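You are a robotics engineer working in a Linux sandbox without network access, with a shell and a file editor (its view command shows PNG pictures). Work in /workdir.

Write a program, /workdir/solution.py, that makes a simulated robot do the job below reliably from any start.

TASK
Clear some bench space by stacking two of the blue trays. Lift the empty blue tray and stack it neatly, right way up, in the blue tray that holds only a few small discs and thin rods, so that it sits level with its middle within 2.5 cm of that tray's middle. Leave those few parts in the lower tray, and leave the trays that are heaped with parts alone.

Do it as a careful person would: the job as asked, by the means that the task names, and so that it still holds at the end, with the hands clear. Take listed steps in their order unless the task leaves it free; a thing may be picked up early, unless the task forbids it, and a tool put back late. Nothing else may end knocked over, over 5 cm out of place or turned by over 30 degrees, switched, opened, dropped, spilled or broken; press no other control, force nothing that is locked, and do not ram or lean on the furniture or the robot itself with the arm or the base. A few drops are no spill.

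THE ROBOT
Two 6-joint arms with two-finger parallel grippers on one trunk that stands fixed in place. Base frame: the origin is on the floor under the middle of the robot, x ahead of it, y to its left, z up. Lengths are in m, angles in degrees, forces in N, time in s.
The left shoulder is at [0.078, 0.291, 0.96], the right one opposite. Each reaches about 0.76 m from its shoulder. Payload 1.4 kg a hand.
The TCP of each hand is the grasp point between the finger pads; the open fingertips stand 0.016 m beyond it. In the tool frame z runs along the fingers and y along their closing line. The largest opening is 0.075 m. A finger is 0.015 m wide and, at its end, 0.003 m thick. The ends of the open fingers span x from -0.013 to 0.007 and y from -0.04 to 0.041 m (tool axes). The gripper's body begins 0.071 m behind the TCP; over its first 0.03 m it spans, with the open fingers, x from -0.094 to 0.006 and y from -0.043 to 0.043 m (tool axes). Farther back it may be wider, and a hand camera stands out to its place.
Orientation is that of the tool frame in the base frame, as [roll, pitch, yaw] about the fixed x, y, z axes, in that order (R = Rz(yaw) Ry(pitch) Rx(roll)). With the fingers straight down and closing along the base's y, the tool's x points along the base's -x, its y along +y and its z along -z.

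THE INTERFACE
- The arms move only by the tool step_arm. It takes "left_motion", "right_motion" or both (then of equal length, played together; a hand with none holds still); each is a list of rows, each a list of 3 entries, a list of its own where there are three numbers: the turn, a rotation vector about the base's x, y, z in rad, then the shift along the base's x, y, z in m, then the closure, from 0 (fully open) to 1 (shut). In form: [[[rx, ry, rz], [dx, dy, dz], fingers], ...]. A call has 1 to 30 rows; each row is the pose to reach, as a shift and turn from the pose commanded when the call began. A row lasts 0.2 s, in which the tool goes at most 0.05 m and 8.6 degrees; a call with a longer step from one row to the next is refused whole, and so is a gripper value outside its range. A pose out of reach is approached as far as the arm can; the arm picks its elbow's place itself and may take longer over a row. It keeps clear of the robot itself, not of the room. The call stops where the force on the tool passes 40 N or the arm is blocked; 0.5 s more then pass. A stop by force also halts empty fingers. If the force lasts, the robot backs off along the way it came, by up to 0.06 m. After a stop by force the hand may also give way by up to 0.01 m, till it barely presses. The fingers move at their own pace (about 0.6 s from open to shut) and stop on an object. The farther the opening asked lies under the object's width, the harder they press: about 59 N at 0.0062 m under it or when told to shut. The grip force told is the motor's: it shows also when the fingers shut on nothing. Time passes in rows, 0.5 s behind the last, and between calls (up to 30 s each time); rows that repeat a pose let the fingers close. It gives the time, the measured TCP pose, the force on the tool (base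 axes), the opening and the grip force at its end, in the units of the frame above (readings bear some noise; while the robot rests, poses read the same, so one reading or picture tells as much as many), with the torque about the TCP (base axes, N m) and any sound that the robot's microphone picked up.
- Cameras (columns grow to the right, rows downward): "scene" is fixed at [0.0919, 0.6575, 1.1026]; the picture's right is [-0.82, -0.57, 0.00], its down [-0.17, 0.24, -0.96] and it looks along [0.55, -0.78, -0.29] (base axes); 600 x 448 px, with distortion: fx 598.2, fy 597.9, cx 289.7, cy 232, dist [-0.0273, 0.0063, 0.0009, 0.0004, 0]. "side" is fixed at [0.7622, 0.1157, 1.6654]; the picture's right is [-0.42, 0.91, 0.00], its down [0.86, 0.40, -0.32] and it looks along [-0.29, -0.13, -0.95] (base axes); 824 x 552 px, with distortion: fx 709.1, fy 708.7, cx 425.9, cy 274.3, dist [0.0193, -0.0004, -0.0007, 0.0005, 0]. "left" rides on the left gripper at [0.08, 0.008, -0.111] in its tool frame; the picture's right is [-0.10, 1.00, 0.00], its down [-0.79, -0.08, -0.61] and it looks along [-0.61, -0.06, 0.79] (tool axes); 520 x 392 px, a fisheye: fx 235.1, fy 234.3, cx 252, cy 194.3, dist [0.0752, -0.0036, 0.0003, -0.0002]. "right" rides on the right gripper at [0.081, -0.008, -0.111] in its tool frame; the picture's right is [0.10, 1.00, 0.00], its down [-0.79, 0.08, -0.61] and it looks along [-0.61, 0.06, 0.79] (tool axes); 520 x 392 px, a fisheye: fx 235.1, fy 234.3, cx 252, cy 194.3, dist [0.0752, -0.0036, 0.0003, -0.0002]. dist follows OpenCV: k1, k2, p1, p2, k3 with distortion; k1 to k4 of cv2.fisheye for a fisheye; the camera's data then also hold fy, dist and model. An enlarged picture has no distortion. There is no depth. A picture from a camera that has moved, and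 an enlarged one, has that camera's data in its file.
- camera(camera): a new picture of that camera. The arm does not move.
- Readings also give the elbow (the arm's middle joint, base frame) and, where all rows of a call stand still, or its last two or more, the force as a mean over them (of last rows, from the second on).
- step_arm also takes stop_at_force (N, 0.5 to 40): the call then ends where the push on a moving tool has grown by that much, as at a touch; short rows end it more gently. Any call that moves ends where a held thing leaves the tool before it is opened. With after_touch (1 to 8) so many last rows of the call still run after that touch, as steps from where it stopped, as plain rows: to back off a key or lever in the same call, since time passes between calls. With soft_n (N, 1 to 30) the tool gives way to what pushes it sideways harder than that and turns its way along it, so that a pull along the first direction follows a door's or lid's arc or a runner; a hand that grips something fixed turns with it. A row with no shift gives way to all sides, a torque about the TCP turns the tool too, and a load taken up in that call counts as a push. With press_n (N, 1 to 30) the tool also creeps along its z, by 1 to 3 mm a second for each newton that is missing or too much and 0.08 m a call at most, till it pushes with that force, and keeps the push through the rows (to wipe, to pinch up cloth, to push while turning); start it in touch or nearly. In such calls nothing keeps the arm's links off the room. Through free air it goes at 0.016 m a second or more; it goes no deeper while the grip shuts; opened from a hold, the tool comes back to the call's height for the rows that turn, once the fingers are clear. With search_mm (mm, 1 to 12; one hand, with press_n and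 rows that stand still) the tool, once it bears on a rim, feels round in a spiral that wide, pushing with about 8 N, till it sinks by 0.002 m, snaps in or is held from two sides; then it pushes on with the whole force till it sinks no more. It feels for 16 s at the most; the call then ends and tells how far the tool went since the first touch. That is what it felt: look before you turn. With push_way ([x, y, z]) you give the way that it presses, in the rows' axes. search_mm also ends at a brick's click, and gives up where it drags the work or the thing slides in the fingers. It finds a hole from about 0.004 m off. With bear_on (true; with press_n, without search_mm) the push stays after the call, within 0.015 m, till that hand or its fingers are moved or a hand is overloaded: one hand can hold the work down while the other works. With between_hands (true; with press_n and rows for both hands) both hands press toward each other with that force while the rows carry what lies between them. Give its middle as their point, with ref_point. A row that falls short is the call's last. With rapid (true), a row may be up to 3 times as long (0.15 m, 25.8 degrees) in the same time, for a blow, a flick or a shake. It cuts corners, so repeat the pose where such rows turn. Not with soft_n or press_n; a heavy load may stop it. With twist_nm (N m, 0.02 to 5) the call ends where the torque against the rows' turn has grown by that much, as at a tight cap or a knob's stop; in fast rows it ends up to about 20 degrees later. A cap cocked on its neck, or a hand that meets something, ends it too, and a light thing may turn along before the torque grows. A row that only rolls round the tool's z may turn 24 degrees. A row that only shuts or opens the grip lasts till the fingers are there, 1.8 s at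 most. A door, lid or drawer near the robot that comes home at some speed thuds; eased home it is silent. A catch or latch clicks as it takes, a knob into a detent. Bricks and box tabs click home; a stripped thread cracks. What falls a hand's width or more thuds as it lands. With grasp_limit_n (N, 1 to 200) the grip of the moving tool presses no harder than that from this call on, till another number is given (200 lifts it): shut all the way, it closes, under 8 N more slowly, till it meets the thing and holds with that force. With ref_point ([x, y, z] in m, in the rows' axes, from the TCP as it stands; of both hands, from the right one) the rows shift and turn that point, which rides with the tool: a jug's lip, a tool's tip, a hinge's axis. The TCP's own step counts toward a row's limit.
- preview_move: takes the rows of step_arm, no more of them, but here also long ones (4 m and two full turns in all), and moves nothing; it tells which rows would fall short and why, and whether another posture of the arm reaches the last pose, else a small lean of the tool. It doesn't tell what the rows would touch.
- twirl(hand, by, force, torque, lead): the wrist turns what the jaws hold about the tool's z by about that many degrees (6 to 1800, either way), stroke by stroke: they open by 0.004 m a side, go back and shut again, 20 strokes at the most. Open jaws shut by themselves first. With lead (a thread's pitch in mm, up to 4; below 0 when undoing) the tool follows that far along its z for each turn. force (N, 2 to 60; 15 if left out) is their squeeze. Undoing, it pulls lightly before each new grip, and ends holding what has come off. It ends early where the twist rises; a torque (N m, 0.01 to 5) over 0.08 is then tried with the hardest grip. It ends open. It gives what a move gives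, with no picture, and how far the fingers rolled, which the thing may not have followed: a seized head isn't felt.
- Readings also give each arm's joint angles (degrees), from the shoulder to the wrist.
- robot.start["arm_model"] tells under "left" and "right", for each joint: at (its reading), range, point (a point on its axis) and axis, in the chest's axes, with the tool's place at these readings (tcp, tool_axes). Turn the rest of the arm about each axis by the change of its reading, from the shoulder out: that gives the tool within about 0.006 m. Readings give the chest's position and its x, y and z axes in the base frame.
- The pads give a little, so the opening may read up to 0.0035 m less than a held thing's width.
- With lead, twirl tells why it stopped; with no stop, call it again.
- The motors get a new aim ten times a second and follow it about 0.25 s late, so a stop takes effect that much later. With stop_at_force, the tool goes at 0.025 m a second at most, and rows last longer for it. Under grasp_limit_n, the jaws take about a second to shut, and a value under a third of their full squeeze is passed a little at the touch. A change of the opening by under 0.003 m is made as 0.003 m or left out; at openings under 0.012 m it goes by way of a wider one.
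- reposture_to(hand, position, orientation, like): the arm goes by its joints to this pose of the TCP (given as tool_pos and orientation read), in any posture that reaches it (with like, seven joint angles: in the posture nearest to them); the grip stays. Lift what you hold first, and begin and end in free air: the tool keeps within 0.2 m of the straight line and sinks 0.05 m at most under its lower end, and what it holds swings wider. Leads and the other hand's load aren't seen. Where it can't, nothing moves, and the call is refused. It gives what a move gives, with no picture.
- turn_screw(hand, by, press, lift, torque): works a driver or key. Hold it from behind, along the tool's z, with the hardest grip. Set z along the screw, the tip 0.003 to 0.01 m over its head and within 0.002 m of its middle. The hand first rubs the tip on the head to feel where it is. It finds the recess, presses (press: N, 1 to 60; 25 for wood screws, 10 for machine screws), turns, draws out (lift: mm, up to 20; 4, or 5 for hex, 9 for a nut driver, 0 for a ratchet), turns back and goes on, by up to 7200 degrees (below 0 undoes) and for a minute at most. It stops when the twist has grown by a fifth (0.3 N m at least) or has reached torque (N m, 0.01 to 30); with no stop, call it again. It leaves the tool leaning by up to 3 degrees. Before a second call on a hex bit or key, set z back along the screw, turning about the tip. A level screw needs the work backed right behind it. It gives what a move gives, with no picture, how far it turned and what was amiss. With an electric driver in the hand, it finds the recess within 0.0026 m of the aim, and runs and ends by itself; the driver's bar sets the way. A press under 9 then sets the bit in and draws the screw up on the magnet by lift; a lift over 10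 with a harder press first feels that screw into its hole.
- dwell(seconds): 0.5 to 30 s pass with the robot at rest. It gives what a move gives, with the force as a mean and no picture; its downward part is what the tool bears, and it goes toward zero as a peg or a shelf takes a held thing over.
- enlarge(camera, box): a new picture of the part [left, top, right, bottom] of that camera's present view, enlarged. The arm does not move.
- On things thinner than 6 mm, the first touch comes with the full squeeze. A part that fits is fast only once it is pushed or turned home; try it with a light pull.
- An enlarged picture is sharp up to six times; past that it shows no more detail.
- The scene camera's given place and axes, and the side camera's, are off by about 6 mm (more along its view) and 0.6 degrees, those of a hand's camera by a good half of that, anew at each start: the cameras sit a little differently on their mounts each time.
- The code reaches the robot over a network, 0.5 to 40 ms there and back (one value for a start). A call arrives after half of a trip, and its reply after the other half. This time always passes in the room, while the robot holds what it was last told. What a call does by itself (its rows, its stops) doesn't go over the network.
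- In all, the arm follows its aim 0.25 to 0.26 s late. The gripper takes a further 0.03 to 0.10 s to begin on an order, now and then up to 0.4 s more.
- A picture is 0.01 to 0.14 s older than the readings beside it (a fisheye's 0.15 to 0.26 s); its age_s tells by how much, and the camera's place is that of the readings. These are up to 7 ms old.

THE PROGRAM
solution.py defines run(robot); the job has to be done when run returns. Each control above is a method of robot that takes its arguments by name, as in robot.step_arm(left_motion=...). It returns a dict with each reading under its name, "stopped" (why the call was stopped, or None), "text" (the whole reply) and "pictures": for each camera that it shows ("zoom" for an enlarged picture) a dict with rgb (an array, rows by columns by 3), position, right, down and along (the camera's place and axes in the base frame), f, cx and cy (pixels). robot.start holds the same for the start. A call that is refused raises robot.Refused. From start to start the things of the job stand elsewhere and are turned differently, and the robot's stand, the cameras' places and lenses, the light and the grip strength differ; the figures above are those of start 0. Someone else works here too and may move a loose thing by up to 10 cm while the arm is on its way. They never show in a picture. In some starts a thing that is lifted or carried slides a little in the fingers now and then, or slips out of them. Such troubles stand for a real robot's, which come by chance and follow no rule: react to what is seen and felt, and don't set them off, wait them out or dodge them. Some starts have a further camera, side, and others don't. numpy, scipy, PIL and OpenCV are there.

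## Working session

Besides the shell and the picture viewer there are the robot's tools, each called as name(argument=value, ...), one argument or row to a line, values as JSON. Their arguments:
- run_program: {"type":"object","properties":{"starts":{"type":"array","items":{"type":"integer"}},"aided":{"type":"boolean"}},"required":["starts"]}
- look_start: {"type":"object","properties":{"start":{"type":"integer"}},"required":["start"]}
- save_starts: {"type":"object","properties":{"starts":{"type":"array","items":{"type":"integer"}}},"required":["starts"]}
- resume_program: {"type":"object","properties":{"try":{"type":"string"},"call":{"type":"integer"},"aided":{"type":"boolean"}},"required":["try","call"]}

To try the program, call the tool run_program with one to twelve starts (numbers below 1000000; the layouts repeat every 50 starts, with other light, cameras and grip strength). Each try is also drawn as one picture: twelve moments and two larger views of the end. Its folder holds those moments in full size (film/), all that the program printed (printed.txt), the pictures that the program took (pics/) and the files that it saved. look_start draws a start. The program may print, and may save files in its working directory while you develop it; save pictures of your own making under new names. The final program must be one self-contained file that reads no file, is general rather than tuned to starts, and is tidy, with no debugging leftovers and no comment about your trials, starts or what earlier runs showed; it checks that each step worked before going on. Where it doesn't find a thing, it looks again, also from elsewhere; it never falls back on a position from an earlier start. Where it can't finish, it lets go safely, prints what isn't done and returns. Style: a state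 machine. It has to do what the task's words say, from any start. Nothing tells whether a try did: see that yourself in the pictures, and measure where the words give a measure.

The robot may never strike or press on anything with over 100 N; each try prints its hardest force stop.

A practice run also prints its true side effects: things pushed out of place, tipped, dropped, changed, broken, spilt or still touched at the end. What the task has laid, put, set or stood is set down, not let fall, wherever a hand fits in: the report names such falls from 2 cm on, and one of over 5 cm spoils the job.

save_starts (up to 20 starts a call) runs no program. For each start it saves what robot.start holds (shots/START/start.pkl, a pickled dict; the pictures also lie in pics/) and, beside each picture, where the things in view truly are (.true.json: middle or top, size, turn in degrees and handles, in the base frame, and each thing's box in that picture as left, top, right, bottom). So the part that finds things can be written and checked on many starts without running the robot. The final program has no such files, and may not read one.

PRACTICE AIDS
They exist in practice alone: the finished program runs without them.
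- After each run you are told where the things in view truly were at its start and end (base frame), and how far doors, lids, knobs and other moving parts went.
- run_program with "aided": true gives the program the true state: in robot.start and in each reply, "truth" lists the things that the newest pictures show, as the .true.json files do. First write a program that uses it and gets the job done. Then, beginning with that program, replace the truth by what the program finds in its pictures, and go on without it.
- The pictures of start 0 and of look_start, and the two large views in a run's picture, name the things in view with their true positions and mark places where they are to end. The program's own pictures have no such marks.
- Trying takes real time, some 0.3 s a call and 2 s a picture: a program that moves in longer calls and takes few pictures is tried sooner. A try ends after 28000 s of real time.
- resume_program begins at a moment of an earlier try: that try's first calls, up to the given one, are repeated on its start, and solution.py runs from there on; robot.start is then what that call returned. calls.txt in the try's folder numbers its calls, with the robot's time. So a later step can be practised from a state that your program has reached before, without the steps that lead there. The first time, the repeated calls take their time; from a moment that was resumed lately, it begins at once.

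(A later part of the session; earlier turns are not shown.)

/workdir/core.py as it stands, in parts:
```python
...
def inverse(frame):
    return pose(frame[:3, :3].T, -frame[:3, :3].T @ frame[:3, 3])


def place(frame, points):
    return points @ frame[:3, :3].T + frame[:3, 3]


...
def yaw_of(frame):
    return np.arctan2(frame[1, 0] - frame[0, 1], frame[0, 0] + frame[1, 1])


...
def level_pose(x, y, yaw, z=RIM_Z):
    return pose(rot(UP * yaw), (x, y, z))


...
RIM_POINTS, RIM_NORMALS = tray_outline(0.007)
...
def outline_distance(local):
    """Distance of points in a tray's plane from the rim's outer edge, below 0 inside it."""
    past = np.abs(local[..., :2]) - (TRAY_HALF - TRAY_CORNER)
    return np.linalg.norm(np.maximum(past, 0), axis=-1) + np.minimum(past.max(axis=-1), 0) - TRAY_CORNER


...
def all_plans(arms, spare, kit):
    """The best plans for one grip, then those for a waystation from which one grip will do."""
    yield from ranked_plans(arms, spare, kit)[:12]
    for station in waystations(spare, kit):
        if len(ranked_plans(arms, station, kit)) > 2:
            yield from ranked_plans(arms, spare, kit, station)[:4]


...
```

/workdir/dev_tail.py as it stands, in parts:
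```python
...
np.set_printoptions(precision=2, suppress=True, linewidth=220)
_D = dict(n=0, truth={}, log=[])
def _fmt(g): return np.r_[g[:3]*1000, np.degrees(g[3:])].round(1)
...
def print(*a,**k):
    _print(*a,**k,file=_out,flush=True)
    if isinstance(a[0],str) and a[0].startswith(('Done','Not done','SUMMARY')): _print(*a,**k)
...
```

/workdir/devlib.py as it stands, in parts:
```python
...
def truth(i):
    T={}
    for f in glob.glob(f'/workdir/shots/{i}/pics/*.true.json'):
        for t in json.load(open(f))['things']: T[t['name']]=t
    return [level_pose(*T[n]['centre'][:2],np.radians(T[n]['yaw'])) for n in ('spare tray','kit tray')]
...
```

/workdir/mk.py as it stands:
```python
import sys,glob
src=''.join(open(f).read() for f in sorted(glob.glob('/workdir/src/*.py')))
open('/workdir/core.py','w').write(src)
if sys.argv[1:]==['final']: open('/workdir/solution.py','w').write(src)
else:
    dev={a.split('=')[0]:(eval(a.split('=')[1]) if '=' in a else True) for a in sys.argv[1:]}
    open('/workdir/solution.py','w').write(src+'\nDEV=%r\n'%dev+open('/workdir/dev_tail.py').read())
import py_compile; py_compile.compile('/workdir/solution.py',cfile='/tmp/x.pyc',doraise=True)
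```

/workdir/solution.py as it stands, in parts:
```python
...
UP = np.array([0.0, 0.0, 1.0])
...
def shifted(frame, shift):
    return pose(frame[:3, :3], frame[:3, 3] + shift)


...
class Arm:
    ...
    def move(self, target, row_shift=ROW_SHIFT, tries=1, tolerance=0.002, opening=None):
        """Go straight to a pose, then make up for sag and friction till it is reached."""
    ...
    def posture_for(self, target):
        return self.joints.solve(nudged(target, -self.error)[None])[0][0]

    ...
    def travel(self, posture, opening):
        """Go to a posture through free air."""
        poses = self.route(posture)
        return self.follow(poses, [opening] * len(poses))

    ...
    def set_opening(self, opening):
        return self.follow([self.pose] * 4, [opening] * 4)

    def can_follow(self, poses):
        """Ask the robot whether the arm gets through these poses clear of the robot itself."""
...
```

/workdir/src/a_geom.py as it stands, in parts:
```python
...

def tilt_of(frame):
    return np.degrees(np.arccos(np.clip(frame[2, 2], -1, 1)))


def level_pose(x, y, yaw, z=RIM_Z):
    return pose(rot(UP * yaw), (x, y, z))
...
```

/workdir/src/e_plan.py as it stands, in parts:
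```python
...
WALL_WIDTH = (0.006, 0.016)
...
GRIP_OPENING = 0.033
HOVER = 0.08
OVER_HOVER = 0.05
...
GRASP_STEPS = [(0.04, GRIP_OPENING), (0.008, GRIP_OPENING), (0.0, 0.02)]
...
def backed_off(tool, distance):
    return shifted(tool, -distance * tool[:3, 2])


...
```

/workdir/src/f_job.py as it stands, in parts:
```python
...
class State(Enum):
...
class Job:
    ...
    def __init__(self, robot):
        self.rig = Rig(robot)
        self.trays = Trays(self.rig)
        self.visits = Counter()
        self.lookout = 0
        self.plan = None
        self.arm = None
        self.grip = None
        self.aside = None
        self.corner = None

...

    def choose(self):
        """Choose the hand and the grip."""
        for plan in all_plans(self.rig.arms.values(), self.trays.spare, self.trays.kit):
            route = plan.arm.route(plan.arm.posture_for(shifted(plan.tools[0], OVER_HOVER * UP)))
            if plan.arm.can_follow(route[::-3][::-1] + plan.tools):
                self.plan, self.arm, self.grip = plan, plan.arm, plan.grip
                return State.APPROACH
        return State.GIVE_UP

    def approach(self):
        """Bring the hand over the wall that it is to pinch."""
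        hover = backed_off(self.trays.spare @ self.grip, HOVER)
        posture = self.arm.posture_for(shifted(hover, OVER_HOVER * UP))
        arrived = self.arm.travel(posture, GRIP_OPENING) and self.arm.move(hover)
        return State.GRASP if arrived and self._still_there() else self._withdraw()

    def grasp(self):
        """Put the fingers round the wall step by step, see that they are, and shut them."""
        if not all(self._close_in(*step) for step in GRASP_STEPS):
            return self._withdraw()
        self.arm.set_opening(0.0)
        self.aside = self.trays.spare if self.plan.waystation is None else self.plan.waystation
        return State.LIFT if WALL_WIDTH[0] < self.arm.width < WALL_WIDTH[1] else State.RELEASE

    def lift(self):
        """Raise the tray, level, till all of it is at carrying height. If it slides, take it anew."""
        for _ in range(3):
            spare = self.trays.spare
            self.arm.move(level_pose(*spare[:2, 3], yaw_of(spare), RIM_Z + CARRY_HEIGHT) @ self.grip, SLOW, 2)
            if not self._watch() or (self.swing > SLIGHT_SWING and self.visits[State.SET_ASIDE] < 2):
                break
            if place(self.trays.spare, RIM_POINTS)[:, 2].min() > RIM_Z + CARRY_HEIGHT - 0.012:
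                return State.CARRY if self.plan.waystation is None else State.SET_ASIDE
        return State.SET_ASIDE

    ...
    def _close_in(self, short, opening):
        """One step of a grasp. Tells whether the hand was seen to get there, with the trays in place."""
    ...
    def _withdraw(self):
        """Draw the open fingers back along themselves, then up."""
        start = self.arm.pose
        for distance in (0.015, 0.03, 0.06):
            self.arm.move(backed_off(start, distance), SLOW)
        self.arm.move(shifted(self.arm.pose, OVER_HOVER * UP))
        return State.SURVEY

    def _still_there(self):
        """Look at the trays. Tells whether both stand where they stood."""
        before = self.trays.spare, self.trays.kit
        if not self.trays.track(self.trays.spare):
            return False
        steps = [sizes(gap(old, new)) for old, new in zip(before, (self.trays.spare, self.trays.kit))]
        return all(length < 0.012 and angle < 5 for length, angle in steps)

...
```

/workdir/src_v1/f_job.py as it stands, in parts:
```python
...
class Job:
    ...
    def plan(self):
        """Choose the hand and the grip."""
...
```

```bash
cd /workdir && cut -c1-230 runs/025_start8/dev.txt; echo ------; cut -c1-230 runs/025_start0/dev.txt
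```

```text
SURVEY t=0
  #1 identify ok 2.0s S(647 -132 786 y135.1 t0.1)[646 -131 786 y135 t0] K(458 151 786 y155.0 t0.0)[455 154 786 y155 t0] 1.00 1.00
    OFFSETS {'right': [-1.1, -1.5, -2.3], 'left': [-3.4, 1.1, 9.8]}
CHOOSE t=6
    right swing 0  grip [  0. 134.  -8.] z [-0.   -0.52 -0.86] err [ 0.9 -0.1  2.6  0.9 -0.8 -2.6] w 0.0332
APPROACH t=6
  #2 track ok 0.4s S(647 -132 786 y135.1 t0.2)[646 -131 786 y135 t0] K(458 151 786 y154.9 t0.0)[455 154 786 y155 t0] 1.00 1.00
GRASP t=15
  #3 track ok 0.4s S(647 -132 786 y135.1 t0.2)[646 -131 786 y135 t0] K(458 151 786 y154.9 t0.0)[455 154 786 y155 t0] 0.99 1.00
  #4 track ok 0.4s S(647 -132 786 y135.1 t0.2)[646 -131 786 y135 t0] K(458 151 786 y154.9 t0.0)[455 154 786 y155 t0] 0.97 1.00
  #5 track ok 0.4s S(647 -132 786 y135.1 t0.2)[646 -131 786 y135 t0] K(458 151 786 y154.9 t0.0)[455 154 786 y155 t0] 0.98 1.00
    right swing 0  grip [  0. 134.  -8.] z [-0.   -0.52 -0.86] err [ 3.2 -2.6  0.8 -0.3 -0.2 -2.7] w 0.0084
LIFT t=27
  #6 track ok 0.4s S(647 -136 853 y134.4 t2.5)[645 -135 854 y134 t3] K(458 151 786 y154.9 t0.0)[455 154 786 y155 t0] 0.97 1.00
  #7 track ok 0.4s S(644 -133 860 y134.7 t0.4)[642 -130 861 y135 t0] K(458 151 786 y154.9 t0.0)[455 154 786 y155 t0] 0.98 1.00
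    right swing 1  grip [  0. 131.  -7.] z [ 0.   -0.53 -0.84] err [ 2.7  0.3 -0.7 -0.2  0.1 -2.5] w 0.0084
CARRY t=34
  #8 track ok 0.4s S(552 8 865 y147.2 t0.5)[551 11 865 y147 t1] K(458 151 786 y154.9 t0.0)[455 154 786 y155 t0] 0.98 1.00
    right swing 1  grip [  2. 132.  -7.] z [-0.   -0.53 -0.85] err [ 1.9 -1.3  1.1 -0.6 -0.2 -3.1] w 0.0084
CARRY t=38
    FORCED DROP
    right swing 1  grip [  2. 132.  -7.] z [-0.   -0.53 -0.85] err [ 1.9 -1.3  1.1 -0.6 -0.2 -3.1] w 0.0
SET_ASIDE t=45
RELEASE t=45
SURVEY t=52
  #9 track ok 0.6s S(470 173 811 y155.3 t5.2)[467 175 811 y155 t5] K(471 179 786 y155.1 t0.0)[469 182 786 y155 t0] 1.00 0.87
CHOOSE t=56
    right swing 0  grip [  0. 134.  -8.] z [-0.   -0.52 -0.86] err [ 2.9  3.6  0.3  1.1 -1.1 -2. ] w 0.0329
APPROACH t=56
  #10 track ok 0.3s S(470 174 811 y155.4 t5.2)[467 175 811 y155 t5] K(471 179 786 y155.0 t0.0)[469 182 786 y155 t0] 1.00 0.94
GRASP t=62
  #11 track ok 0.4s S(470 173 811 y155.4 t5.1)[467 175 811 y155 t5] K(471 179 786 y155.1 t0.0)[469 182 786 y155 t0] 1.00 0.93
  #12 track ok 1.1s S(470 174 811 y155.4 t5.1)[467 175 811 y155 t5] K(471 178 786 y155.0 t0.0)[469 182 786 y155 t0] 0.99 0.99
  #13 track ok 0.3s S(470 174 811 y155.4 t5.1)[467 175 811 y155 t5] K(471 178 786 y155.1 t0.0)[469 182 786 y155 t0] 0.99 0.99
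    right swing 0  grip [  0. 134.  -8.] z [-0.   -0.52 -0.86] err [ 2.7 -3.5 -0.1 -0.1 -0.6 -2.7] w 0.0084
LIFT t=74
  #14 track ok 0.4s S(464 176 855 y155.9 t1.5)[461 179 856 y156 t1] K(473 180 786 y155.1 t0.0)[470 183 786 y155 t0] 0.99 1.00
    right swing 0  grip [ -1. 133.  -7.] z [-0.   -0.52 -0.85] err [ 0.8 -0.2  0.1 -0.6 -0.2 -2.4] w 0.0084
CARRY t=78
  #15 track ok 0.4s S(475 184 831 y154.8 t11.4)[472 184 832 y155 t11] K(473 183 786 y154.9 t0.0)[471 186 786 y155 t0] 0.99 0.99
    right swing 13  grip [ -2. 139.  -0.] z [ 0.01 -0.69 -0.72] err [ 0.7 -0.2 -0.6 -0.2 -0.2 -2.3] w 0.0086
ALIGN t=80
  #16 track ok 0.4s S(480 184 847 y154.8 t4.1)[478 188 847 y155 t4] K(473 183 786 y154.9 t0.0)[471 186 786 y155 t0] 1.00 1.00
    right swing 13  grip [ -2. 139.  -1.] z [ 0.01 -0.69 -0.72] err [ 0.8 -0.7 -0.   0.1  0.4 -2.3] w 0.0086 rel [-4.8 -4.1 60.5 -2.7  3.1 -0.1] corners [35.9 23.7 25.5 13.3]
INSERT t=85
  #17 track ok 0.3s S(471 182 814 y155.0 t0.4)[469 185 814 y155 t0] K(470 182 786 y154.5 t0.0)[468 185 786 y154 t0] 1.00 0.99
    right swing 13  grip [ -2. 140.   0.] z [ 0.01 -0.69 -0.72] err [ 0.7 -1.4  1.1  0.1  0.3 -2.2] w 0.0086 rel [-0.4  0.  28.3 -0.3  0.3  0.5] corners [-6.6 -8.  -7.4 -8.8]
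RELEASE t=100
SURVEY t=107
  #18 track ok 0.4s S(471 182 814 y154.9 t0.4)[469 185 814 y155 t0] K(470 182 786 y154.5 t0.0)[468 185 786 y154 t0] 1.00 0.99
Done: the empty tray sits level in the tray with the few parts.
SUMMARY SURV:3 CHOO:2 APPR:2 GRAS:2 LIFT:2 CARR:3 SET_:1 RELE:2 ALIG:1 INSE:1 fails 0 swings ['l1', 'l0', 'i13']
------
SURVEY t=0
  #1 identify ok 2.1s S(626 -127 786 y135.1 t0.1)[627 -125 786 y135 t0] K(502 178 786 y141.6 t0.1)[504 182 786 y141 t0] 1.00 1.00
    OFFSETS {'right': [4.1, 1.9, -5.2], 'left': [1.2, 1.9, 7.0]}
CHOOSE t=6
    left swing 0  grip [98.  4. -9.] z [-0.5  -0.26 -0.83] err [-0.4  1.   0.4  1.4  0.8  1.3] w 0.0335
APPROACH t=6
  #2 track ok 0.5s S(626 -127 787 y135.1 t0.3)[627 -125 786 y135 t0] K(502 179 786 y141.5 t0.1)[504 182 786 y141 t0] 1.00 1.00
GRASP t=16
  #3 track ok 0.7s S(608 -74 787 y136.0 t0.0)[609 -72 786 y136 t0] K(502 179 786 y141.5 t0.1)[504 182 786 y141 t0] 1.00 1.00
    left swing 0  grip [98.  4. -9.] z [-0.5  -0.26 -0.83] err [-2.1 -2.5 -1.4  1.9 -0.3  0.9] w 0.0335
SURVEY t=24
  #4 track ok 0.4s S(608 -74 787 y135.9 t0.3)[609 -72 786 y136 t0] K(502 178 786 y141.6 t0.1)[504 182 786 y141 t0] 1.00 1.00
CHOOSE t=30
    right swing 0  grip [  0. 134.  -8.] z [-0.   -0.52 -0.86] err [-2.7  0.5  4.4  2.3 -1.5 -3.1] w 0.0335
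APPROACH t=30
  #5 track ok 0.4s S(608 -74 788 y136.0 t0.4)[609 -72 786 y136 t0] K(503 178 786 y141.5 t0.1)[504 182 786 y141 t0] 1.00 1.00
GRASP t=36
  #6 track ok 0.4s S(608 -74 788 y136.0 t0.4)[609 -72 786 y136 t0] K(503 178 786 y141.5 t0.1)[504 182 786 y141 t0] 0.99 1.00
  #7 track ok 0.4s S(608 -74 787 y136.0 t0.4)[609 -72 786 y136 t0] K(503 178 786 y141.5 t0.1)[504 182 786 y141 t0] 0.98 1.00
  #8 track ok 0.4s S(608 -74 787 y136.0 t0.4)[609 -72 786 y136 t0] K(503 178 786 y141.6 t0.1)[504 182 786 y141 t0] 0.99 1.00
    right swing 0  grip [  0. 134.  -8.] z [-0.   -0.52 -0.86] err [ 0.4 -3.8  5.7 -0.1 -0.6 -4.1] w 0.0081
LIFT t=48
  #9 track ok 0.4s S(608 -76 857 y135.7 t0.7)[608 -74 856 y135 t1] K(503 178 786 y141.5 t0.1)[504 182 786 y141 t0] 0.99 1.00
    right swing 0  grip [ -1. 132.  -9.] z [-0.   -0.51 -0.86] err [ 1.2 -3.5  3.9 -0.1 -0.6 -4. ] w 0.0081
CARRY t=53
  #10 track ok 0.4s S(556 52 865 y139.4 t0.3)[557 54 864 y139 t0] K(503 178 786 y141.5 t0.0)[504 182 786 y141 t0] 0.95 1.00
    right swing 0  grip [  0. 133.  -9.] z [-0.01 -0.51 -0.86] err [-0.5 -2.8  4.3  0.  -0.5 -4.4] w 0.0081
CARRY t=57
    FORCED DROP
  #11 track ok 1.9s S(511 190 820 y141.1 t9.4)[511 190 820 y141 t9] K(512 191 785 y141.2 t0.0)[514 193 786 y141 t0] 1.00 0.97
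    right swing 10  grip [ -2. 150.  10.] z [ 0.01 -0.65 -0.76] err [-1.8 -4.8  4.   0.6  0.2 -4.4] w 0.0068
ALIGN t=64
    STOPPED stopped in row 5 (right hand): the held thing left the tool; the commanded pose is now the measured one
    right swing 10  grip [ -2. 150.  10.] z [ 0.01 -0.65 -0.76] err [-1.8 -4.8  4.   0.6  0.2 -4.4] w 0.0 rel [-5.  -9.8 52.9  0.5  2.7 -0.6] corners [20.5 22.6 11.4 13.5]
SET_ASIDE t=68
RELEASE t=68
SURVEY t=75
  #12 track ok 0.6s S(522 204 812 y141.4 t5.2)[523 206 811 y141 t5] K(525 208 785 y141.6 t0.0)[527 211 786 y142 t0] 1.00 0.98
CHOOSE t=80
    right swing 0  grip [  0. 134.  -8.] z [-0.   -0.52 -0.86] err [ 1.1  6.2  2.   2.3 -1.3 -3.3] w 0.0329
APPROACH t=80
  #13 track ok 0.3s S(522 204 812 y141.5 t5.2)[523 206 811 y141 t5] K(525 208 785 y141.5 t0.0)[527 211 786 y142 t0] 0.99 0.99
GRASP t=87
  #14 track ok 0.3s S(522 204 812 y141.5 t5.2)[523 206 811 y141 t5] K(525 208 785 y141.5 t0.0)[527 211 786 y142 t0] 0.99 0.98
  #15 track ok 0.3s S(522 204 812 y141.5 t5.2)[523 206 811 y141 t5] K(525 208 785 y141.5 t0.0)[527 211 786 y142 t0] 0.98 0.98
  #16 track ok 0.3s S(522 204 812 y141.5 t5.2)[523 206 811 y141 t5] K(525 208 785 y141.5 t0.0)[527 211 786 y142 t0] 1.00 0.97
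    right swing 0  grip [  0. 134.  -8.] z [-0.   -0.52 -0.86] err [-0.9 -4.8  3.9  0.2 -0.1 -4.5] w 0.0081
LIFT t=100
  #17 track ok 0.3s S(517 207 854 y142.0 t0.5)[519 209 854 y142 t0] K(526 210 785 y141.6 t0.0)[529 213 786 y141 t0] 0.92 0.94
    right swing 1  grip [ -1. 134.  -9.] z [-0.   -0.51 -0.86] err [-2.8 -3.8  2.3  0.3  0.1 -4. ] w 0.0081
CARRY t=104
  #18 track ok 0.4s S(526 214 875 y141.9 t1.5)[528 217 874 y142 t1] K(527 210 786 y141.6 t0.0)[529 213 786 y141 t0] 0.97 1.00
    right swing 1  grip [ -1. 133. -10.] z [-0.   -0.51 -0.86] err [-3.1 -2.4  2.8  0.6 -0.  -3.8] w 0.0081
ALIGN t=107
  #19 track ok 0.4s S(531 209 840 y142.0 t4.7)[535 212 840 y142 t5] K(526 210 785 y141.4 t0.0)[529 213 786 y141 t0] 0.94 1.00
    right swing 0  grip [ -0. 134. -10.] z [-0.   -0.51 -0.86] err [-2.9 -4.   2.9  0.8  0.  -4. ] w 0.0081 rel [-5.2 -2.2 54.5 -2.8  3.7  0.6] corners [31.2 18.6 18.6  6.1]
ALIGN t=111
  #20 track ok 0.3s S(535 210 845 y140.9 t4.8)[538 213 844 y141 t5] K(526 211 786 y141.4 t0.0)[529 213 786 y141 t0] 0.97 1.00
    right swing 1  grip [ -1. 133. -10.] z [-0.   -0.51 -0.86] err [-1.1 -5.4  2.3  0.7  0.  -3.9] w 0.0081 rel [-7.3 -5.  59.1 -2.9  3.9 -0.5] corners [36.2 23.  23.4 10.2]
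INSERT t=114
  #21 track ok 0.3s S(523 216 820 y141.7 t1.2)[526 219 819 y142 t1] K(519 209 785 y140.9 t0.0)[522 211 786 y141 t0] 1.00 0.99
    right swing 1  grip [ -0. 134.  -9.] z [-0.   -0.5  -0.87] err [-2.9 -3.5  4.2  0.7  0.2 -3.9] w 0.0081 rel [ 1.1 -7.6 35.  -1.2 -0.2  0.8] corners [ 1.4 -4.2  2.1 -3.4]
ALIGN t=131
  #22 track ok 0.4s S(518 214 841 y141.0 t4.5)[519 218 840 y141 t4] K(519 208 785 y140.9 t0.0)[521 211 786 y141 t0] 0.97 0.99
    right swing 1  grip [ -1. 134.  -8.] z [ 0.   -0.5  -0.87] err [-2.1 -5.3  3.8  0.   0.6 -3.9] w 0.0081 rel [ 4.4 -3.8 55.3 -2.  -4.1  0.1] corners [17.1  8.1 30.7 21.7]
ALIGN t=136
  #23 track ok 0.4s S(518 215 847 y141.0 t5.0)[520 219 847 y141 t5] K(519 208 785 y141.0 t0.0)[521 211 786 y141 t0] 0.95 0.99
    right swing 1  grip [ -0. 134. -10.] z [-0.   -0.5  -0.86] err [-2.5 -4.4  2.1  0.3  0.3 -3.9] w 0.0081 rel [ 4.1 -5.  61.8 -3.1 -3.9  0. ] corners [26.4 12.3 39.5 25.4]
INSERT t=138
  #24 track ok 0.3s S(520 205 814 y141.1 t0.4)[521 209 814 y141 t1] K(518 207 786 y141.0 t0.0)[521 208 786 y141 t0] 1.00 1.00
    right swing 1  grip [ -0. 134.  -9.] z [-0.   -0.5  -0.87] err [-1.6 -4.9  3.7  0.5  0.3 -4.2] w 0.0081 rel [-2.4 -0.1 28.4 -0.4 -0.2  0.1] corners [-6.9 -8.8 -6.4 -8.3]
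RELEASE t=155
SURVEY t=162
  #25 track ok 0.5s S(519 205 815 y141.1 t0.5)[521 209 814 y141 t0] K(518 206 785 y141.1 t0.0)[521 208 786 y141 t0] 1.00 1.00
Done: the empty tray sits level in the tray with the few parts.
SUMMARY SURV:4 CHOO:3 APPR:3 GRAS:3 LIFT:2 CARR:3 ALIG:5 SET_:1 RELE:2 INSE:2 fails 0 swings ['l0', 'l1', 'i1', 'i1']
```

```bash
cd /workdir && cat t6.py; ls *.py; nproc; ls shots | tr '\n' ' '
```

```text
from devlib import *
s=start(0)
class A: pass
arms=[]
for h in HANDS:
    a=A(); a.joints=Kinematics(s,h); a.hand=h; arms.append(a)
G={ (sd,o,p,f):wall_grip(sd,o,p,f) for sd,o,p,f in itertools.product(range(4), (0, -0.02, 0.02), (-15, 0, 15, 30), (1, -1))}
def desc(p,S,K):
    k=[k for k,g in G.items() if np.allclose(g,p.grip)][0]
    turn=np.degrees(yaw_of(p.tools[-2]@inverse(p.grip))-yaw_of(S)); turn=(turn+180)%360-180
    return p.arm.hand,k,round(turn),round(room_along(p.arm,[p.tools])[0]),round(finger_clearance(S,p.grip,K)*1000)
if __name__=='__main__':
  for i in range(30):
    S,K=truth(i); t=time.time()
    P=ranked_plans(arms,S,K)
    print(i,len(P),desc(P[0],S,K) if P else None,round(time.time()-t,2))
bypos.py
core.py
dev_tail.py
devlib.py
exp_funnel.py
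exp_head.py
exp_press.py
exp_press2.py
exp_rep.py
exp_slide.py
full.py
good_v1.py
grips.py
kin.py
mk.py
mont.py
nest.py
replay.py
shape.py
solution.py
summ.py
t1.py
t10.py
t11.py
t12.py
t13.py
t14.py
t15.py
t16.py
t17.py
t18.py
t19.py
t2.py
t20.py
t21.py
t22.py
t3.py
t4.py
t5.py
t6.py
t7.py
t8.py
t9.py
ws.py
zoom.py
2
0 1 10 11 12 13 14 15 16 17 18 19 2 20 21 22 23 24 25 26 27 28 29 3 4 5 6 7 8 9 
```

```bash
cd /workdir && cat devlib.py && cat > t23.py <<'EOF'
from t6 import *
rng=np.random.default_rng(int(sys.argv[1]) if len(sys.argv)>1 else 0)
bad=0;n=0;via=0
for i in range(30):
    S0,K0=truth(i)
    for rep in range(4):
        while True:
            a=rng.uniform(0,2*np.pi); d=rng.uniform(0.04,0.10); dy=rng.uniform(-0.2,0.2)
            S,K=S0,K0
            mv=lambda T: level_pose(T[0,3]+d*np.cos(a),T[1,3]+d*np.sin(a),yaw_of(T)+dy)
            if rep%2: K=mv(K0)
            else: S=mv(S0)
            if outline_distance(place(inverse(K)@S,RIM_POINTS)).min()>0.005: break
        t=time.time()
        p=next(all_plans(arms,S,K),None); n+=1
        if p is None:
            bad+=1; print(i,'K' if rep%2 else 'S','NONE',S[:2,3].round(3),round(np.degrees(yaw_of(S))),K[:2,3].round(3),round(np.degrees(yaw_of(K))),round(time.time()-t,1),flush=True)
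        elif p.waystation is not None:
            via+=1; print(i,'via',S[:2,3].round(3),K[:2,3].round(3),round(time.time()-t,1),flush=True)
print(n,bad,via)
EOF
timeout 550 python t23.py
```

```text
import pickle, json, glob, numpy as np, cv2, sys, time, types, os
np.set_printoptions(precision=3,suppress=True,linewidth=200)
def build():
    src=''.join(open(f).read() for f in sorted(glob.glob('/workdir/src/*.py')))
    open('/workdir/core.py','w').write(src)
build()
import core
from core import *
def truth(i):
    T={}
    for f in glob.glob(f'/workdir/shots/{i}/pics/*.true.json'):
        for t in json.load(open(f))['things']: T[t['name']]=t
    return [level_pose(*T[n]['centre'][:2],np.radians(T[n]['yaw'])) for n in ('spare tray','kit tray')]
def start(i): return pickle.load(open(f'/workdir/shots/{i}/start.pkl','rb'))
def draw(view,trays,scale=1.0):
    im=cv2.resize(view.picture['rgb'][...,::-1].copy(),None,fx=scale,fy=scale,interpolation=cv2.INTER_CUBIC)
    for k,t in enumerate(trays):
        others=[o for j,o in enumerate(trays) if j!=k]
        px,ok=view.project(place(t,RIM_POINTS))
        for p in px[ok]: cv2.circle(im,tuple(np.int32((p+.5)*scale)),0,(255,255,255),-1)
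        e=RimEdges(view,t,others,0.003); loc=e._visible(t,others)[0]
        if not len(loc): continue
        for p in view.project(place(t,loc))[0]: cv2.circle(im,tuple(np.int32((p+.5)*scale)),1,(0,0,255),-1)
        good=np.abs(e.misses)<2.5
        if good.any():
            for p in view.project(place(t,e.local[good]))[0]: cv2.circle(im,tuple(np.int32((p+.5)*scale)),1,[(0,255,255),(0,255,0),(255,0,255)][k%3],-1)
    return im
def fmt(g): return np.r_[g[:3]*1000,np.degrees(g[3:])].round(1)
def mkview(s,n,pic=None,kins=None):
    kins=kins or {h:Kinematics(s,h) for h in HANDS}
    bl=sum([kins[h].blockers(s) for h in HANDS],[])
    pic=pic or s['pictures'][n]
    m=tool_pose(s,n) if n in HANDS else pose(origin=pic['position'])
    return View(n,pic,m,Guess(m,HAND_CAMERA if n in HANDS else FIXED_CAMERA),bl)
1 via [0.652 0.018] [0.511 0.255] 0.7
18 via [ 0.647 -0.157] [0.499 0.239] 0.8
27 via [ 0.689 -0.147] [0.436 0.189] 0.8
120 0 3
```

```bash
cd /workdir && python - <<'EOF'
p='src/f_job.py'; s=open(p).read()
old=s[s.index('    def choose(self):'):s.index('    def lift(self):')]
new='''    def choose(self):
        """Choose the hand and the grip: the best, or a lesser one when grasps keep going wrong."""
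        self.places = self.trays.spare, self.trays.kit
        plans = filter(is_clear, all_plans(self.rig.arms.values(), *self.places))
        choices = list(itertools.islice(plans, max(1, self.misses)))
        if not choices:
            self.lookout += 1
            return State.SURVEY
        self.plan = choices[-1]
        self.arm, self.grip = self.plan.arm, self.plan.grip
        self.misses += 1
        return State.APPROACH

    def approach(self):
        """Bring the hand over the wall that it is to pinch."""
        hover = backed_off(self.trays.spare @ self.grip, HOVER)
        posture = self.arm.posture_for(shifted(hover, OVER_HOVER * UP))
        arrived = self.arm.travel(posture, GRIP_OPENING) and self.arm.move(hover)
        return State.GRASP if arrived and self._still_there() else self._withdraw()

    def grasp(self):
        """Put the fingers round the wall step by step, see that they are, and shut them."""
        if not all(self._close_in(*step) for step in GRASP_STEPS):
            return self._withdraw()
        self.arm.set_opening(0.0)
        if not WALL_WIDTH[0] < self.arm.width < WALL_WIDTH[1]:
            return State.RELEASE
        self.misses = 0
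        self.aside = self.trays.spare if self.plan.waystation is None else self.plan.waystation
        return State.LIFT

'''
s=s.replace(old,new)
s=s.replace('''        self.plan = None
        self.arm = None
''','''        self.misses = 0
        self.places = None
        self.plan = None
        self.arm = None
''')
s=s.replace('''        """Look at the trays. Tells whether both stand where they stood."""
        before = self.trays.spare, self.trays.kit
''','''        """Look at the trays. Tells whether both stand where they stood when the grip was chosen."""
''')
s=s.replace('zip(before, (self.trays.spare, self.trays.kit))','zip(self.places, (self.trays.spare, self.trays.kit))')
open(p,'w').write(s)
p='src/e_plan.py'; s=open(p).read()
s+='''

def is_clear(plan):
    """Whether the robot says that the arm can follow a plan, and get to its start, clear of the robot itself."""
    route = plan.arm.route(plan.arm.posture_for(shifted(plan.tools[0], OVER_HOVER * UP)))
    return plan.arm.can_follow(route[::-3][::-1] + plan.tools)
'''
open(p,'w').write(s)
EOF
python mk.py final && awk 'length>120{print FILENAME": "FNR": "length}' solution.py; python -m pyflakes solution.py 2>&1 | head; python - <<'EOF'
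import ast,re
src=open('/workdir/solution.py').read()
t=ast.parse(src)
names=set()
for n in ast.walk(t):
    if isinstance(n,(ast.FunctionDef,ast.ClassDef)): names.add(n.name)
for n in t.body:
    if isinstance(n,ast.Assign):
        for x in ast.walk(n.targets[0]):
            if isinstance(x,ast.Name): names.add(x.id)
    if isinstance(n,(ast.Import,ast.ImportFrom)):
        for a in n.names: names.add(a.asname or a.name)
for n in ast.walk(t):
    if isinstance(n,ast.Attribute) and isinstance(n.ctx,ast.Store): names.add(n.attr)
for n in sorted(names):
    if len(re.findall(r'\b'+n+r'\b',src))<2: print('unused',n)
EOF
```

```text
python3.13: No module named pyflakes
unused align
unused approach
unused carry
unused choose
unused give_up
unused insert
unused lift
unused survey
unused tilt_of
```

```bash
cd /workdir && python - <<'EOF'
p='src/a_geom.py'; s=open(p).read()
t='''def tilt_of(frame):
    return np.degrees(np.arccos(np.clip(frame[2, 2], -1, 1)))


'''
assert t in s
open(p,'w').write(s.replace(t,''))
p='dev_tail.py'; s=open(p).read()
s=s.replace("_D = dict(n=0","def tilt_of(frame): return np.degrees(np.arccos(np.clip(frame[2, 2], -1, 1)))\n_D = dict(n=0",1)
open(p,'w').write(s)
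p='devlib.py'; s=open(p).read()
s+="def tilt_of(frame): return np.degrees(np.arccos(np.clip(frame[2, 2], -1, 1)))\n"
open(p,'w').write(s)
p='src/f_job.py'; s=open(p).read()
s=s.replace('self.misses','self.grasp_tries')
open(p,'w').write(s)
EOF
grep -n "grasp_tries" src/f_job.py; python mk.py
```

```text
35:        self.grasp_tries = 0
83:        choices = list(itertools.islice(plans, max(1, self.grasp_tries)))
89:        self.grasp_tries += 1
106:        self.grasp_tries = 0
```

run_program(
  starts=[108,110,111,112,113,116,117,118,152,177,164,171],
  aided=true,
)

```text
start 108: the program ran to its end; ended at 171 s after 238 calls; force stops 0; side effects: none; picture: runs/026_start108/film.png
truly, at the start (base frame, m): spare tray middle [0.646, -0.131, 0.768], turned 135.0 degrees; kit tray middle [0.455, 0.154, 0.768], turned -25.0 degrees; wired heater core middle [0.452, 0.183, 0.757], turned 70.0 degrees; wired heater core middle [0.464, 0.218, 0.757], turned 66.0 degrees; insulating sleeve middle [0.475, 0.058, 0.755], turned 75.0 degrees; insulating sleeve middle [0.486, 0.083, 0.755], turned 66.0 degrees; insulating sleeve middle [0.497, 0.107, 0.755], turned 57.0 degrees; wired heater core middle [0.477, 0.253, 0.757], turned 62.0 degrees; silicone disc middle [0.552, 0.214, 0.756], turned -25.0 degrees
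truly, at the end (base frame, m): spare tray middle [0.449, 0.143, 0.797], turned 156.0 degrees; kit tray middle [0.448, 0.142, 0.768], turned -25.0 degrees; top left small parts cabinet drawer middle [0.7, 0.481, 0.984], slid to 0.0 (shut 0.0, open 0.125)
truly, parts that move: top left small parts cabinet drawer slides from 0 (shut) to 125 (open) mm: 0 at the start, 0 to 0 on the way, 0 at the end
Done: the empty tray sits level in the tray with the few parts.
SUMMARY SURV:4 CHOO:3 APPR:3 GRAS:3 LIFT:2 SET_:1 RELE:2 CARR:2 ALIG:5 INSE:3 fails 0 swings ['l11', 'l1', 'i4', 'i4', 'i4']

start 110: the program ran to its end; ended at 87 s after 120 calls; force stops 0; side effects: none; picture: runs/026_start110/film.png
truly, at the start (base frame, m): spare tray middle [0.614, -0.116, 0.768], turned 135.0 degrees; kit tray middle [0.455, 0.089, 0.768], turned -52.0 degrees; wired heater core middle [0.464, 0.116, 0.757], turned 43.0 degrees; insulating sleeve middle [0.429, -0.006, 0.755], turned 48.0 degrees; insulating sleeve middle [0.45, 0.011, 0.755], turned 39.0 degrees; wired heater core middle [0.491, 0.142, 0.757], turned 39.0 degrees; insulating sleeve middle [0.471, 0.028, 0.755], turned 30.0 degrees; wired heater core middle [0.518, 0.167, 0.757], turned 35.0 degrees
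truly, at the end (base frame, m): spare tray middle [0.449, 0.086, 0.796], turned 128.0 degrees; kit tray middle [0.449, 0.086, 0.768], turned -52.0 degrees
Done: the empty tray sits level in the tray with the few parts.
SUMMARY SURV:2 CHOO:1 APPR:1 GRAS:1 LIFT:1 CARR:2 ALIG:2 INSE:2 RELE:1 fails 0 swings ['l1', 'i2', 'i1']

start 111: the program ran to its end; ended at 106 s after 147 calls; force stops 0; side effects: none; picture: runs/026_start111/film.png
truly, at the start (base frame, m): spare tray middle [0.678, -0.086, 0.768], turned 135.0 degrees; kit tray middle [0.528, 0.225, 0.768], turned -25.0 degrees; wired heater core middle [0.524, 0.254, 0.757], turned 70.0 degrees; wired heater core middle [0.537, 0.289, 0.757], turned 66.0 degrees; insulating sleeve middle [0.547, 0.129, 0.755], turned 75.0 degrees; insulating sleeve middle [0.558, 0.153, 0.755], turned 66.0 degrees; insulating sleeve middle [0.57, 0.178, 0.755], turned 57.0 degrees; wired heater core middle [0.549, 0.323, 0.757], turned 62.0 degrees
truly, at the end (base frame, m): spare tray middle [0.522, 0.22, 0.796], turned 155.0 degrees; kit tray middle [0.522, 0.221, 0.768], turned -25.0 degrees
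Done: the empty tray sits level in the tray with the few parts.
SUMMARY SURV:2 CHOO:1 APPR:1 GRAS:1 LIFT:1 CARR:2 ALIG:4 INSE:2 RELE:1 fails 0 swings ['l1', 'i1', 'i1']

start 112: the program ran to its end; ended at 75 s after 102 calls; force stops 0; side effects: none; picture: runs/026_start112/film.png
truly, at the start (base frame, m): spare tray middle [0.6, -0.144, 0.768], turned 135.0 degrees; kit tray middle [0.505, 0.122, 0.768], turned 139.0 degrees; insulating sleeve middle [0.477, 0.178, 0.755], turned -139.0 degrees; insulating sleeve middle [0.495, 0.199, 0.755], turned -130.0 degrees; wired heater core middle [0.479, 0.062, 0.757], turned -130.0 degrees; wired heater core middle [0.501, 0.092, 0.757], turned -126.0 degrees; wired heater core middle [0.457, 0.032, 0.757], turned -133.0 degrees; insulating sleeve middle [0.512, 0.219, 0.755], turned -121.0 degrees; plastic shell middle [0.704, 0.415, 0.869], turned 45.0 degrees; disc tub lid middle [0.764, 0.085, 0.798], turned -45.0 degrees; disc tub middle [0.764, 0.085, 0.775], turned -45.0 degrees
truly, at the end (base frame, m): spare tray middle [0.501, 0.123, 0.797], turned 140.0 degrees; kit tray middle [0.5, 0.123, 0.768], turned 139.0 degrees
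Done: the empty tray sits level in the tray with the few parts.
SUMMARY SURV:2 CHOO:1 APPR:1 GRAS:1 LIFT:1 CARR:2 ALIG:1 INSE:1 RELE:1 fails 0 swings ['l1', 'i1']

start 113: the program ran to its end; ended at 99 s after 125 calls; force stops 0; side effects: none; picture: runs/026_start113/film.png
truly, at the start (base frame, m): spare tray middle [0.613, -0.053, 0.768], turned 135.0 degrees; kit tray middle [0.486, 0.205, 0.768], turned -137.0 degrees; insulating sleeve middle [0.39, 0.223, 0.755], turned -37.0 degrees; insulating sleeve middle [0.409, 0.204, 0.755], turned -46.0 degrees; insulating sleeve middle [0.427, 0.184, 0.755], turned -55.0 degrees; wired heater core middle [0.515, 0.198, 0.757], turned -42.0 degrees; wired heater core middle [0.542, 0.173, 0.757], turned -46.0 degrees; wired heater core middle [0.57, 0.148, 0.757], turned -50.0 degrees; plastic shell middle [0.669, 0.45, 0.869], turned 45.0 degrees; plastic shell middle [0.69, 0.472, 0.869], turned 49.0 degrees; fibre wick middle [0.738, 0.383, 0.867], turned 45.0 degrees; top left small parts cabinet drawer middle [0.7, 0.481, 0.984], slid to 0.0 (shut 0.0, open 0.125); middle left small parts cabinet drawer middle [0.7, 0.481, 0.887], slid to 0.0 (shut 0.0, open 0.125); disc tub lid middle [0.728, 0.12, 0.798], turned -45.0 degrees; plastic shell middle [0.711, 0.493, 0.869], turned 53.0 degrees; fibre wick middle [0.76, 0.404, 0.867], turned 49.0 degrees
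truly, at the end (base frame, m): spare tray middle [0.486, 0.202, 0.796], turned -137.0 degrees; kit tray middle [0.486, 0.201, 0.768], turned -137.0 degrees; top left small parts cabinet drawer middle [0.7, 0.481, 0.984], slid to 0.0 (shut 0.0, open 0.125)
truly, parts that move: top left small parts cabinet drawer slides from 0 (shut) to 125 (open) mm: 0 at the start, 0 to 0 on the way, 0 at the end; middle left small parts cabinet drawer slides from 0 (shut) to 125 (open) mm: 0 at the start, 0 to 0 on the way, 0 at the end; bottom left small parts cabinet drawer slides from 0 (shut) to 125 (open) mm: 0 at the start, 0 to 0 on the way, 0 at the end; bottom second small parts cabinet drawer slides from 0 (shut) to 125 (open) mm: 0 at the start, 0 to 0 on the way, 0 at the end; middle second small parts cabinet drawer slides from 0 (shut) to 125 (open) mm: 0 at the start, 0 to 0 on the way, 0 at the end
Done: the empty tray sits level in the tray with the few parts.
SUMMARY SURV:3 CHOO:2 APPR:2 GRAS:2 LIFT:1 CARR:2 ALIG:1 INSE:1 RELE:1 fails 0 swings ['l1', 'i1']

start 116: the program ran to its end; ended at 69 s after 98 calls; force stops 0; side effects: none; picture: runs/026_start116/film.png
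truly, at the start (base frame, m): spare tray middle [0.635, -0.102, 0.768], turned 135.0 degrees; kit tray middle [0.485, 0.119, 0.768], turned -46.0 degrees; wired heater core middle [0.492, 0.148, 0.757], turned 49.0 degrees; wired heater core middle [0.516, 0.175, 0.757], turned 45.0 degrees; wired heater core middle [0.541, 0.203, 0.757], turned 41.0 degrees; insulating sleeve middle [0.488, 0.041, 0.755], turned 45.0 degrees; insulating sleeve middle [0.508, 0.06, 0.755], turned 36.0 degrees; insulating sleeve middle [0.469, 0.022, 0.755], turned 54.0 degrees; disc tub lid middle [0.728, 0.191, 0.798], turned -45.0 degrees; disc tub middle [0.728, 0.191, 0.775], turned -45.0 degrees
truly, at the end (base frame, m): spare tray middle [0.481, 0.122, 0.797], turned 134.0 degrees; kit tray middle [0.48, 0.122, 0.768], turned -47.0 degrees
Done: the empty tray sits level in the tray with the few parts.
SUMMARY SURV:2 CHOO:1 APPR:1 GRAS:1 LIFT:1 CARR:2 ALIG:1 INSE:1 RELE:1 fails 0 swings ['l1', 'i1']

start 117: the program ran to its end; ended at 78 s after 105 calls; force stops 0; side effects: none; picture: runs/026_start117/film.png
truly, at the start (base frame, m): spare tray middle [0.578, -0.074, 0.768], turned 135.0 degrees; kit tray middle [0.421, 0.224, 0.768], turned -45.0 degrees; insulating sleeve middle [0.406, 0.128, 0.755], turned 55.0 degrees; insulating sleeve middle [0.425, 0.147, 0.755], turned 46.0 degrees; insulating sleeve middle [0.444, 0.166, 0.755], turned 37.0 degrees; wired heater core middle [0.427, 0.253, 0.757], turned 50.0 degrees; wired heater core middle [0.451, 0.281, 0.757], turned 46.0 degrees; wired heater core middle [0.475, 0.309, 0.757], turned 42.0 degrees
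truly, at the end (base frame, m): spare tray middle [0.417, 0.224, 0.796], turned 135.0 degrees; kit tray middle [0.417, 0.224, 0.768], turned -45.0 degrees
truly, parts that move: middle left small parts cabinet drawer slides from 0 (shut) to 125 (open) mm: 0 at the start, 0 to 0 on the way, 0 at the end; bottom left small parts cabinet drawer slides from 0 (shut) to 125 (open) mm: 0 at the start, 0 to 0 on the way, 0 at the end; top left small parts cabinet drawer slides from 0 (shut) to 125 (open) mm: 0 at the start, 0 to 0 on the way, 0 at the end
Done: the empty tray sits level in the tray with the few parts.
SUMMARY SURV:2 CHOO:1 APPR:1 GRAS:1 LIFT:1 CARR:2 ALIG:1 INSE:1 RELE:1 fails 0 swings ['l3', 'i2']

start 118: the program ran to its end; ended at 102 s after 133 calls; force stops 0; side effects: none; picture: runs/026_start118/film.png
truly, at the start (base frame, m): spare tray middle [0.611, -0.103, 0.768], turned 135.0 degrees; kit tray middle [0.499, 0.239, 0.768], turned -73.0 degrees; insulating sleeve middle [0.441, 0.161, 0.755], turned 27.0 degrees; insulating sleeve middle [0.466, 0.169, 0.755], turned 18.0 degrees; insulating sleeve middle [0.492, 0.176, 0.755], turned 9.0 degrees; wired heater core middle [0.518, 0.262, 0.757], turned 22.0 degrees; wired heater core middle [0.553, 0.275, 0.756], turned 18.0 degrees; wired heater core middle [0.587, 0.289, 0.756], turned 14.0 degrees; disc tub lid middle [0.764, 0.156, 0.798], turned -45.0 degrees; disc tub middle [0.764, 0.156, 0.775], turned -45.0 degrees
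truly, at the end (base frame, m): spare tray middle [0.491, 0.248, 0.796], turned 108.0 degrees; kit tray middle [0.491, 0.248, 0.768], turned -72.0 degrees
truly, parts that move: middle left small parts cabinet drawer slides from 0 (shut) to 125 (open) mm: 0 at the start, 0 to 0 on the way, 0 at the end; bottom left small parts cabinet drawer slides from 0 (shut) to 125 (open) mm: 0 at the start, 0 to 0 on the way, 0 at the end; top left small parts cabinet drawer slides from 0 (shut) to 125 (open) mm: 0 at the start, 0 to 0 on the way, 0 at the end; bottom second small parts cabinet drawer slides from 0 (shut) to 125 (open) mm: 0 at the start, 0 to 0 on the way, 0 at the end; middle second small parts cabinet drawer slides from 0 (shut) to 125 (open) mm: 0 at the start, 0 to 0 on the way, 0 at the end; top second small parts cabinet drawer slides from 0 (shut) to 125 (open) mm: 0 at the start, 0 to 0 on the way, 0 at the end
Done: the empty tray sits level in the tray with the few parts.
SUMMARY SURV:2 CHOO:1 APPR:1 GRAS:1 LIFT:1 CARR:2 ALIG:3 INSE:2 RELE:1 fails 0 swings ['l0', 'i4', 'i4']

start 152: the program ran to its end; ended at 73 s after 96 calls; force stops 0; side effects: none; picture: runs/026_start152/film.png
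truly, at the start (base frame, m): spare tray middle [0.58, -0.102, 0.768], turned 135.0 degrees; kit tray middle [0.457, 0.23, 0.768], turned -35.0 degrees; wired heater core middle [0.459, 0.259, 0.757], turned 60.0 degrees; wired heater core middle [0.478, 0.291, 0.757], turned 56.0 degrees; insulating sleeve middle [0.491, 0.176, 0.755], turned 47.0 degrees; insulating sleeve middle [0.475, 0.154, 0.755], turned 56.0 degrees; wired heater core middle [0.496, 0.323, 0.757], turned 52.0 degrees; insulating sleeve middle [0.46, 0.132, 0.755], turned 65.0 degrees; plastic shell middle [0.669, 0.45, 0.869], turned 45.0 degrees; plastic shell middle [0.69, 0.472, 0.869], turned 49.0 degrees; fibre wick middle [0.738, 0.383, 0.867], turned 45.0 degrees; top left small parts cabinet drawer middle [0.7, 0.481, 0.984], slid to 0.0 (shut 0.0, open 0.125); disc tub lid middle [0.728, 0.12, 0.798], turned -45.0 degrees; middle left small parts cabinet drawer middle [0.7, 0.481, 0.887], slid to 0.0 (shut 0.0, open 0.125); disc tub middle [0.728, 0.12, 0.775], turned -45.0 degrees; plastic shell middle [0.711, 0.493, 0.869], turned 53.0 degrees
truly, at the end (base frame, m): spare tray middle [0.453, 0.229, 0.796], turned 145.0 degrees; kit tray middle [0.453, 0.229, 0.768], turned -35.0 degrees; top left small parts cabinet drawer middle [0.7, 0.481, 0.984], slid to 0.0 (shut 0.0, open 0.125)
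truly, parts that move: top left small parts cabinet drawer slides from 0 (shut) to 125 (open) mm: 0 at the start, 0 to 0 on the way, 0 at the end; middle left small parts cabinet drawer slides from 0 (shut) to 125 (open) mm: 0 at the start, 0 to 0 on the way, 0 at the end; middle second small parts cabinet drawer slides from 0 (shut) to 125 (open) mm: 0 at the start, 0 to 0 on the way, 0 at the end; bottom second small parts cabinet drawer slides from 0 (shut) to 125 (open) mm: 0 at the start, 0 to 0 on the way, 0 at the end; bottom left small parts cabinet drawer slides from 0 (shut) to 125 (open) mm: 0 at the start, 0 to 0 on the way, 0 at the end; top second small parts cabinet drawer slides from 0 (shut) to 125 (open) mm: 0 at the start, 0 to 0 on the way, 0 at the end
Done: the empty tray sits level in the tray with the few parts.
SUMMARY SURV:2 CHOO:1 APPR:1 GRAS:1 LIFT:1 CARR:2 ALIG:1 INSE:1 RELE:1 fails 0 swings ['l1', 'i0']

start 177: the program ran to its end; ended at 115 s after 149 calls; force stops 0; side effects: none; picture: runs/026_start177/film.png
truly, at the start (base frame, m): spare tray middle [0.599, -0.138, 0.768], turned 135.0 degrees; kit tray middle [0.436, 0.189, 0.768], turned -102.0 degrees; insulating sleeve middle [0.347, 0.149, 0.755], turned -2.0 degrees; insulating sleeve middle [0.373, 0.143, 0.755], turned -11.0 degrees; insulating sleeve middle [0.4, 0.137, 0.755], turned -20.0 degrees; wired heater core middle [0.464, 0.199, 0.757], turned -7.0 degrees; wired heater core middle [0.501, 0.194, 0.756], turned -11.0 degrees; wired heater core middle [0.537, 0.189, 0.756], turned -15.0 degrees
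truly, at the end (base frame, m): spare tray middle [0.438, 0.194, 0.796], turned 78.0 degrees; kit tray middle [0.437, 0.195, 0.768], turned -102.0 degrees; top left small parts cabinet drawer middle [0.7, 0.481, 0.984], slid to 0.0 (shut 0.0, open 0.125); plastic shell middle [0.669, 0.45, 0.869], turned 45.0 degrees
truly, parts that move: top left small parts cabinet drawer slides from 0 (shut) to 125 (open) mm: 0 at the start, 0 to 0 on the way, 0 at the end; bottom right small parts cabinet drawer slides from 0 (shut) to 125 (open) mm: 0 at the start, 0 to 0 on the way, 0 at the end; middle right small parts cabinet drawer slides from 0 (shut) to 125 (open) mm: 0 at the start, 0 to 0 on the way, 0 at the end; middle second small parts cabinet drawer slides from 0 (shut) to 125 (open) mm: 0 at the start, 0 to 0 on the way, 0 at the end; middle third small parts cabinet drawer slides from 0 (shut) to 125 (open) mm: 0 at the start, 0 to 0 on the way, 0 at the end; bottom second small parts cabinet drawer slides from 0 (shut) to 125 (open) mm: 0 at the start, 0 to 0 on the way, 0 at the end; middle left small parts cabinet drawer slides from 0 (shut) to 125 (open) mm: 0 at the start, 0 to 0 on the way, 0 at the end; bottom left small parts cabinet drawer slides from 0 (shut) to 125 (open) mm: 0 at the start, 0 to 0 on the way, 0 at the end
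Done: the empty tray sits level in the tray with the few parts.
SUMMARY SURV:3 CHOO:2 APPR:2 GRAS:1 LIFT:1 CARR:2 ALIG:2 INSE:2 RELE:1 fails 0 swings ['l1', 'i5', 'i5']

start 164: the program ran to its end; ended at 69 s after 93 calls; force stops 0; side effects: none; picture: runs/026_start164/film.png
truly, at the start (base frame, m): spare tray middle [0.636, -0.034, 0.768], turned 135.0 degrees; kit tray middle [0.406, 0.174, 0.768], turned -56.0 degrees; wired heater core middle [0.418, 0.201, 0.757], turned 39.0 degrees; wired heater core middle [0.446, 0.224, 0.757], turned 35.0 degrees; wired heater core middle [0.475, 0.247, 0.757], turned 31.0 degrees; insulating sleeve middle [0.418, 0.112, 0.755], turned 26.0 degrees; insulating sleeve middle [0.395, 0.097, 0.755], turned 35.0 degrees; insulating sleeve middle [0.373, 0.082, 0.755], turned 44.0 degrees; plastic shell middle [0.704, 0.486, 0.869], turned 45.0 degrees; disc tub lid middle [0.764, 0.156, 0.798], turned -45.0 degrees; plastic shell middle [0.725, 0.507, 0.869], turned 49.0 degrees
truly, at the end (base frame, m): spare tray middle [0.402, 0.175, 0.796], turned 124.0 degrees; kit tray middle [0.401, 0.175, 0.768], turned -56.0 degrees
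Done: the empty tray sits level in the tray with the few parts.
SUMMARY SURV:2 CHOO:1 APPR:1 GRAS:1 LIFT:1 CARR:2 ALIG:1 INSE:1 RELE:1 fails 0 swings ['l1', 'i1']

start 171: the program ran to its end; ended at 76 s after 109 calls; force stops 0; side effects: none; picture: runs/026_start171/film.png
truly, at the start (base frame, m): spare tray middle [0.634, -0.041, 0.768], turned 135.0 degrees; kit tray middle [0.457, 0.151, 0.768], turned -30.0 degrees; wired heater core middle [0.456, 0.181, 0.757], turned 65.0 degrees; wired heater core middle [0.472, 0.214, 0.757], turned 61.0 degrees; wired heater core middle [0.488, 0.247, 0.757], turned 57.0 degrees; insulating sleeve middle [0.481, 0.077, 0.755], turned 61.0 degrees; insulating sleeve middle [0.467, 0.054, 0.755], turned 70.0 degrees; insulating sleeve middle [0.494, 0.1, 0.755], turned 52.0 degrees
truly, at the end (base frame, m): spare tray middle [0.453, 0.151, 0.797], turned 150.0 degrees; kit tray middle [0.452, 0.15, 0.768], turned -31.0 degrees
Done: the empty tray sits level in the tray with the few parts.
SUMMARY SURV:2 CHOO:1 APPR:1 GRAS:1 LIFT:1 CARR:2 ALIG:2 INSE:1 RELE:1 fails 0 swings ['l1', 'i1']
```

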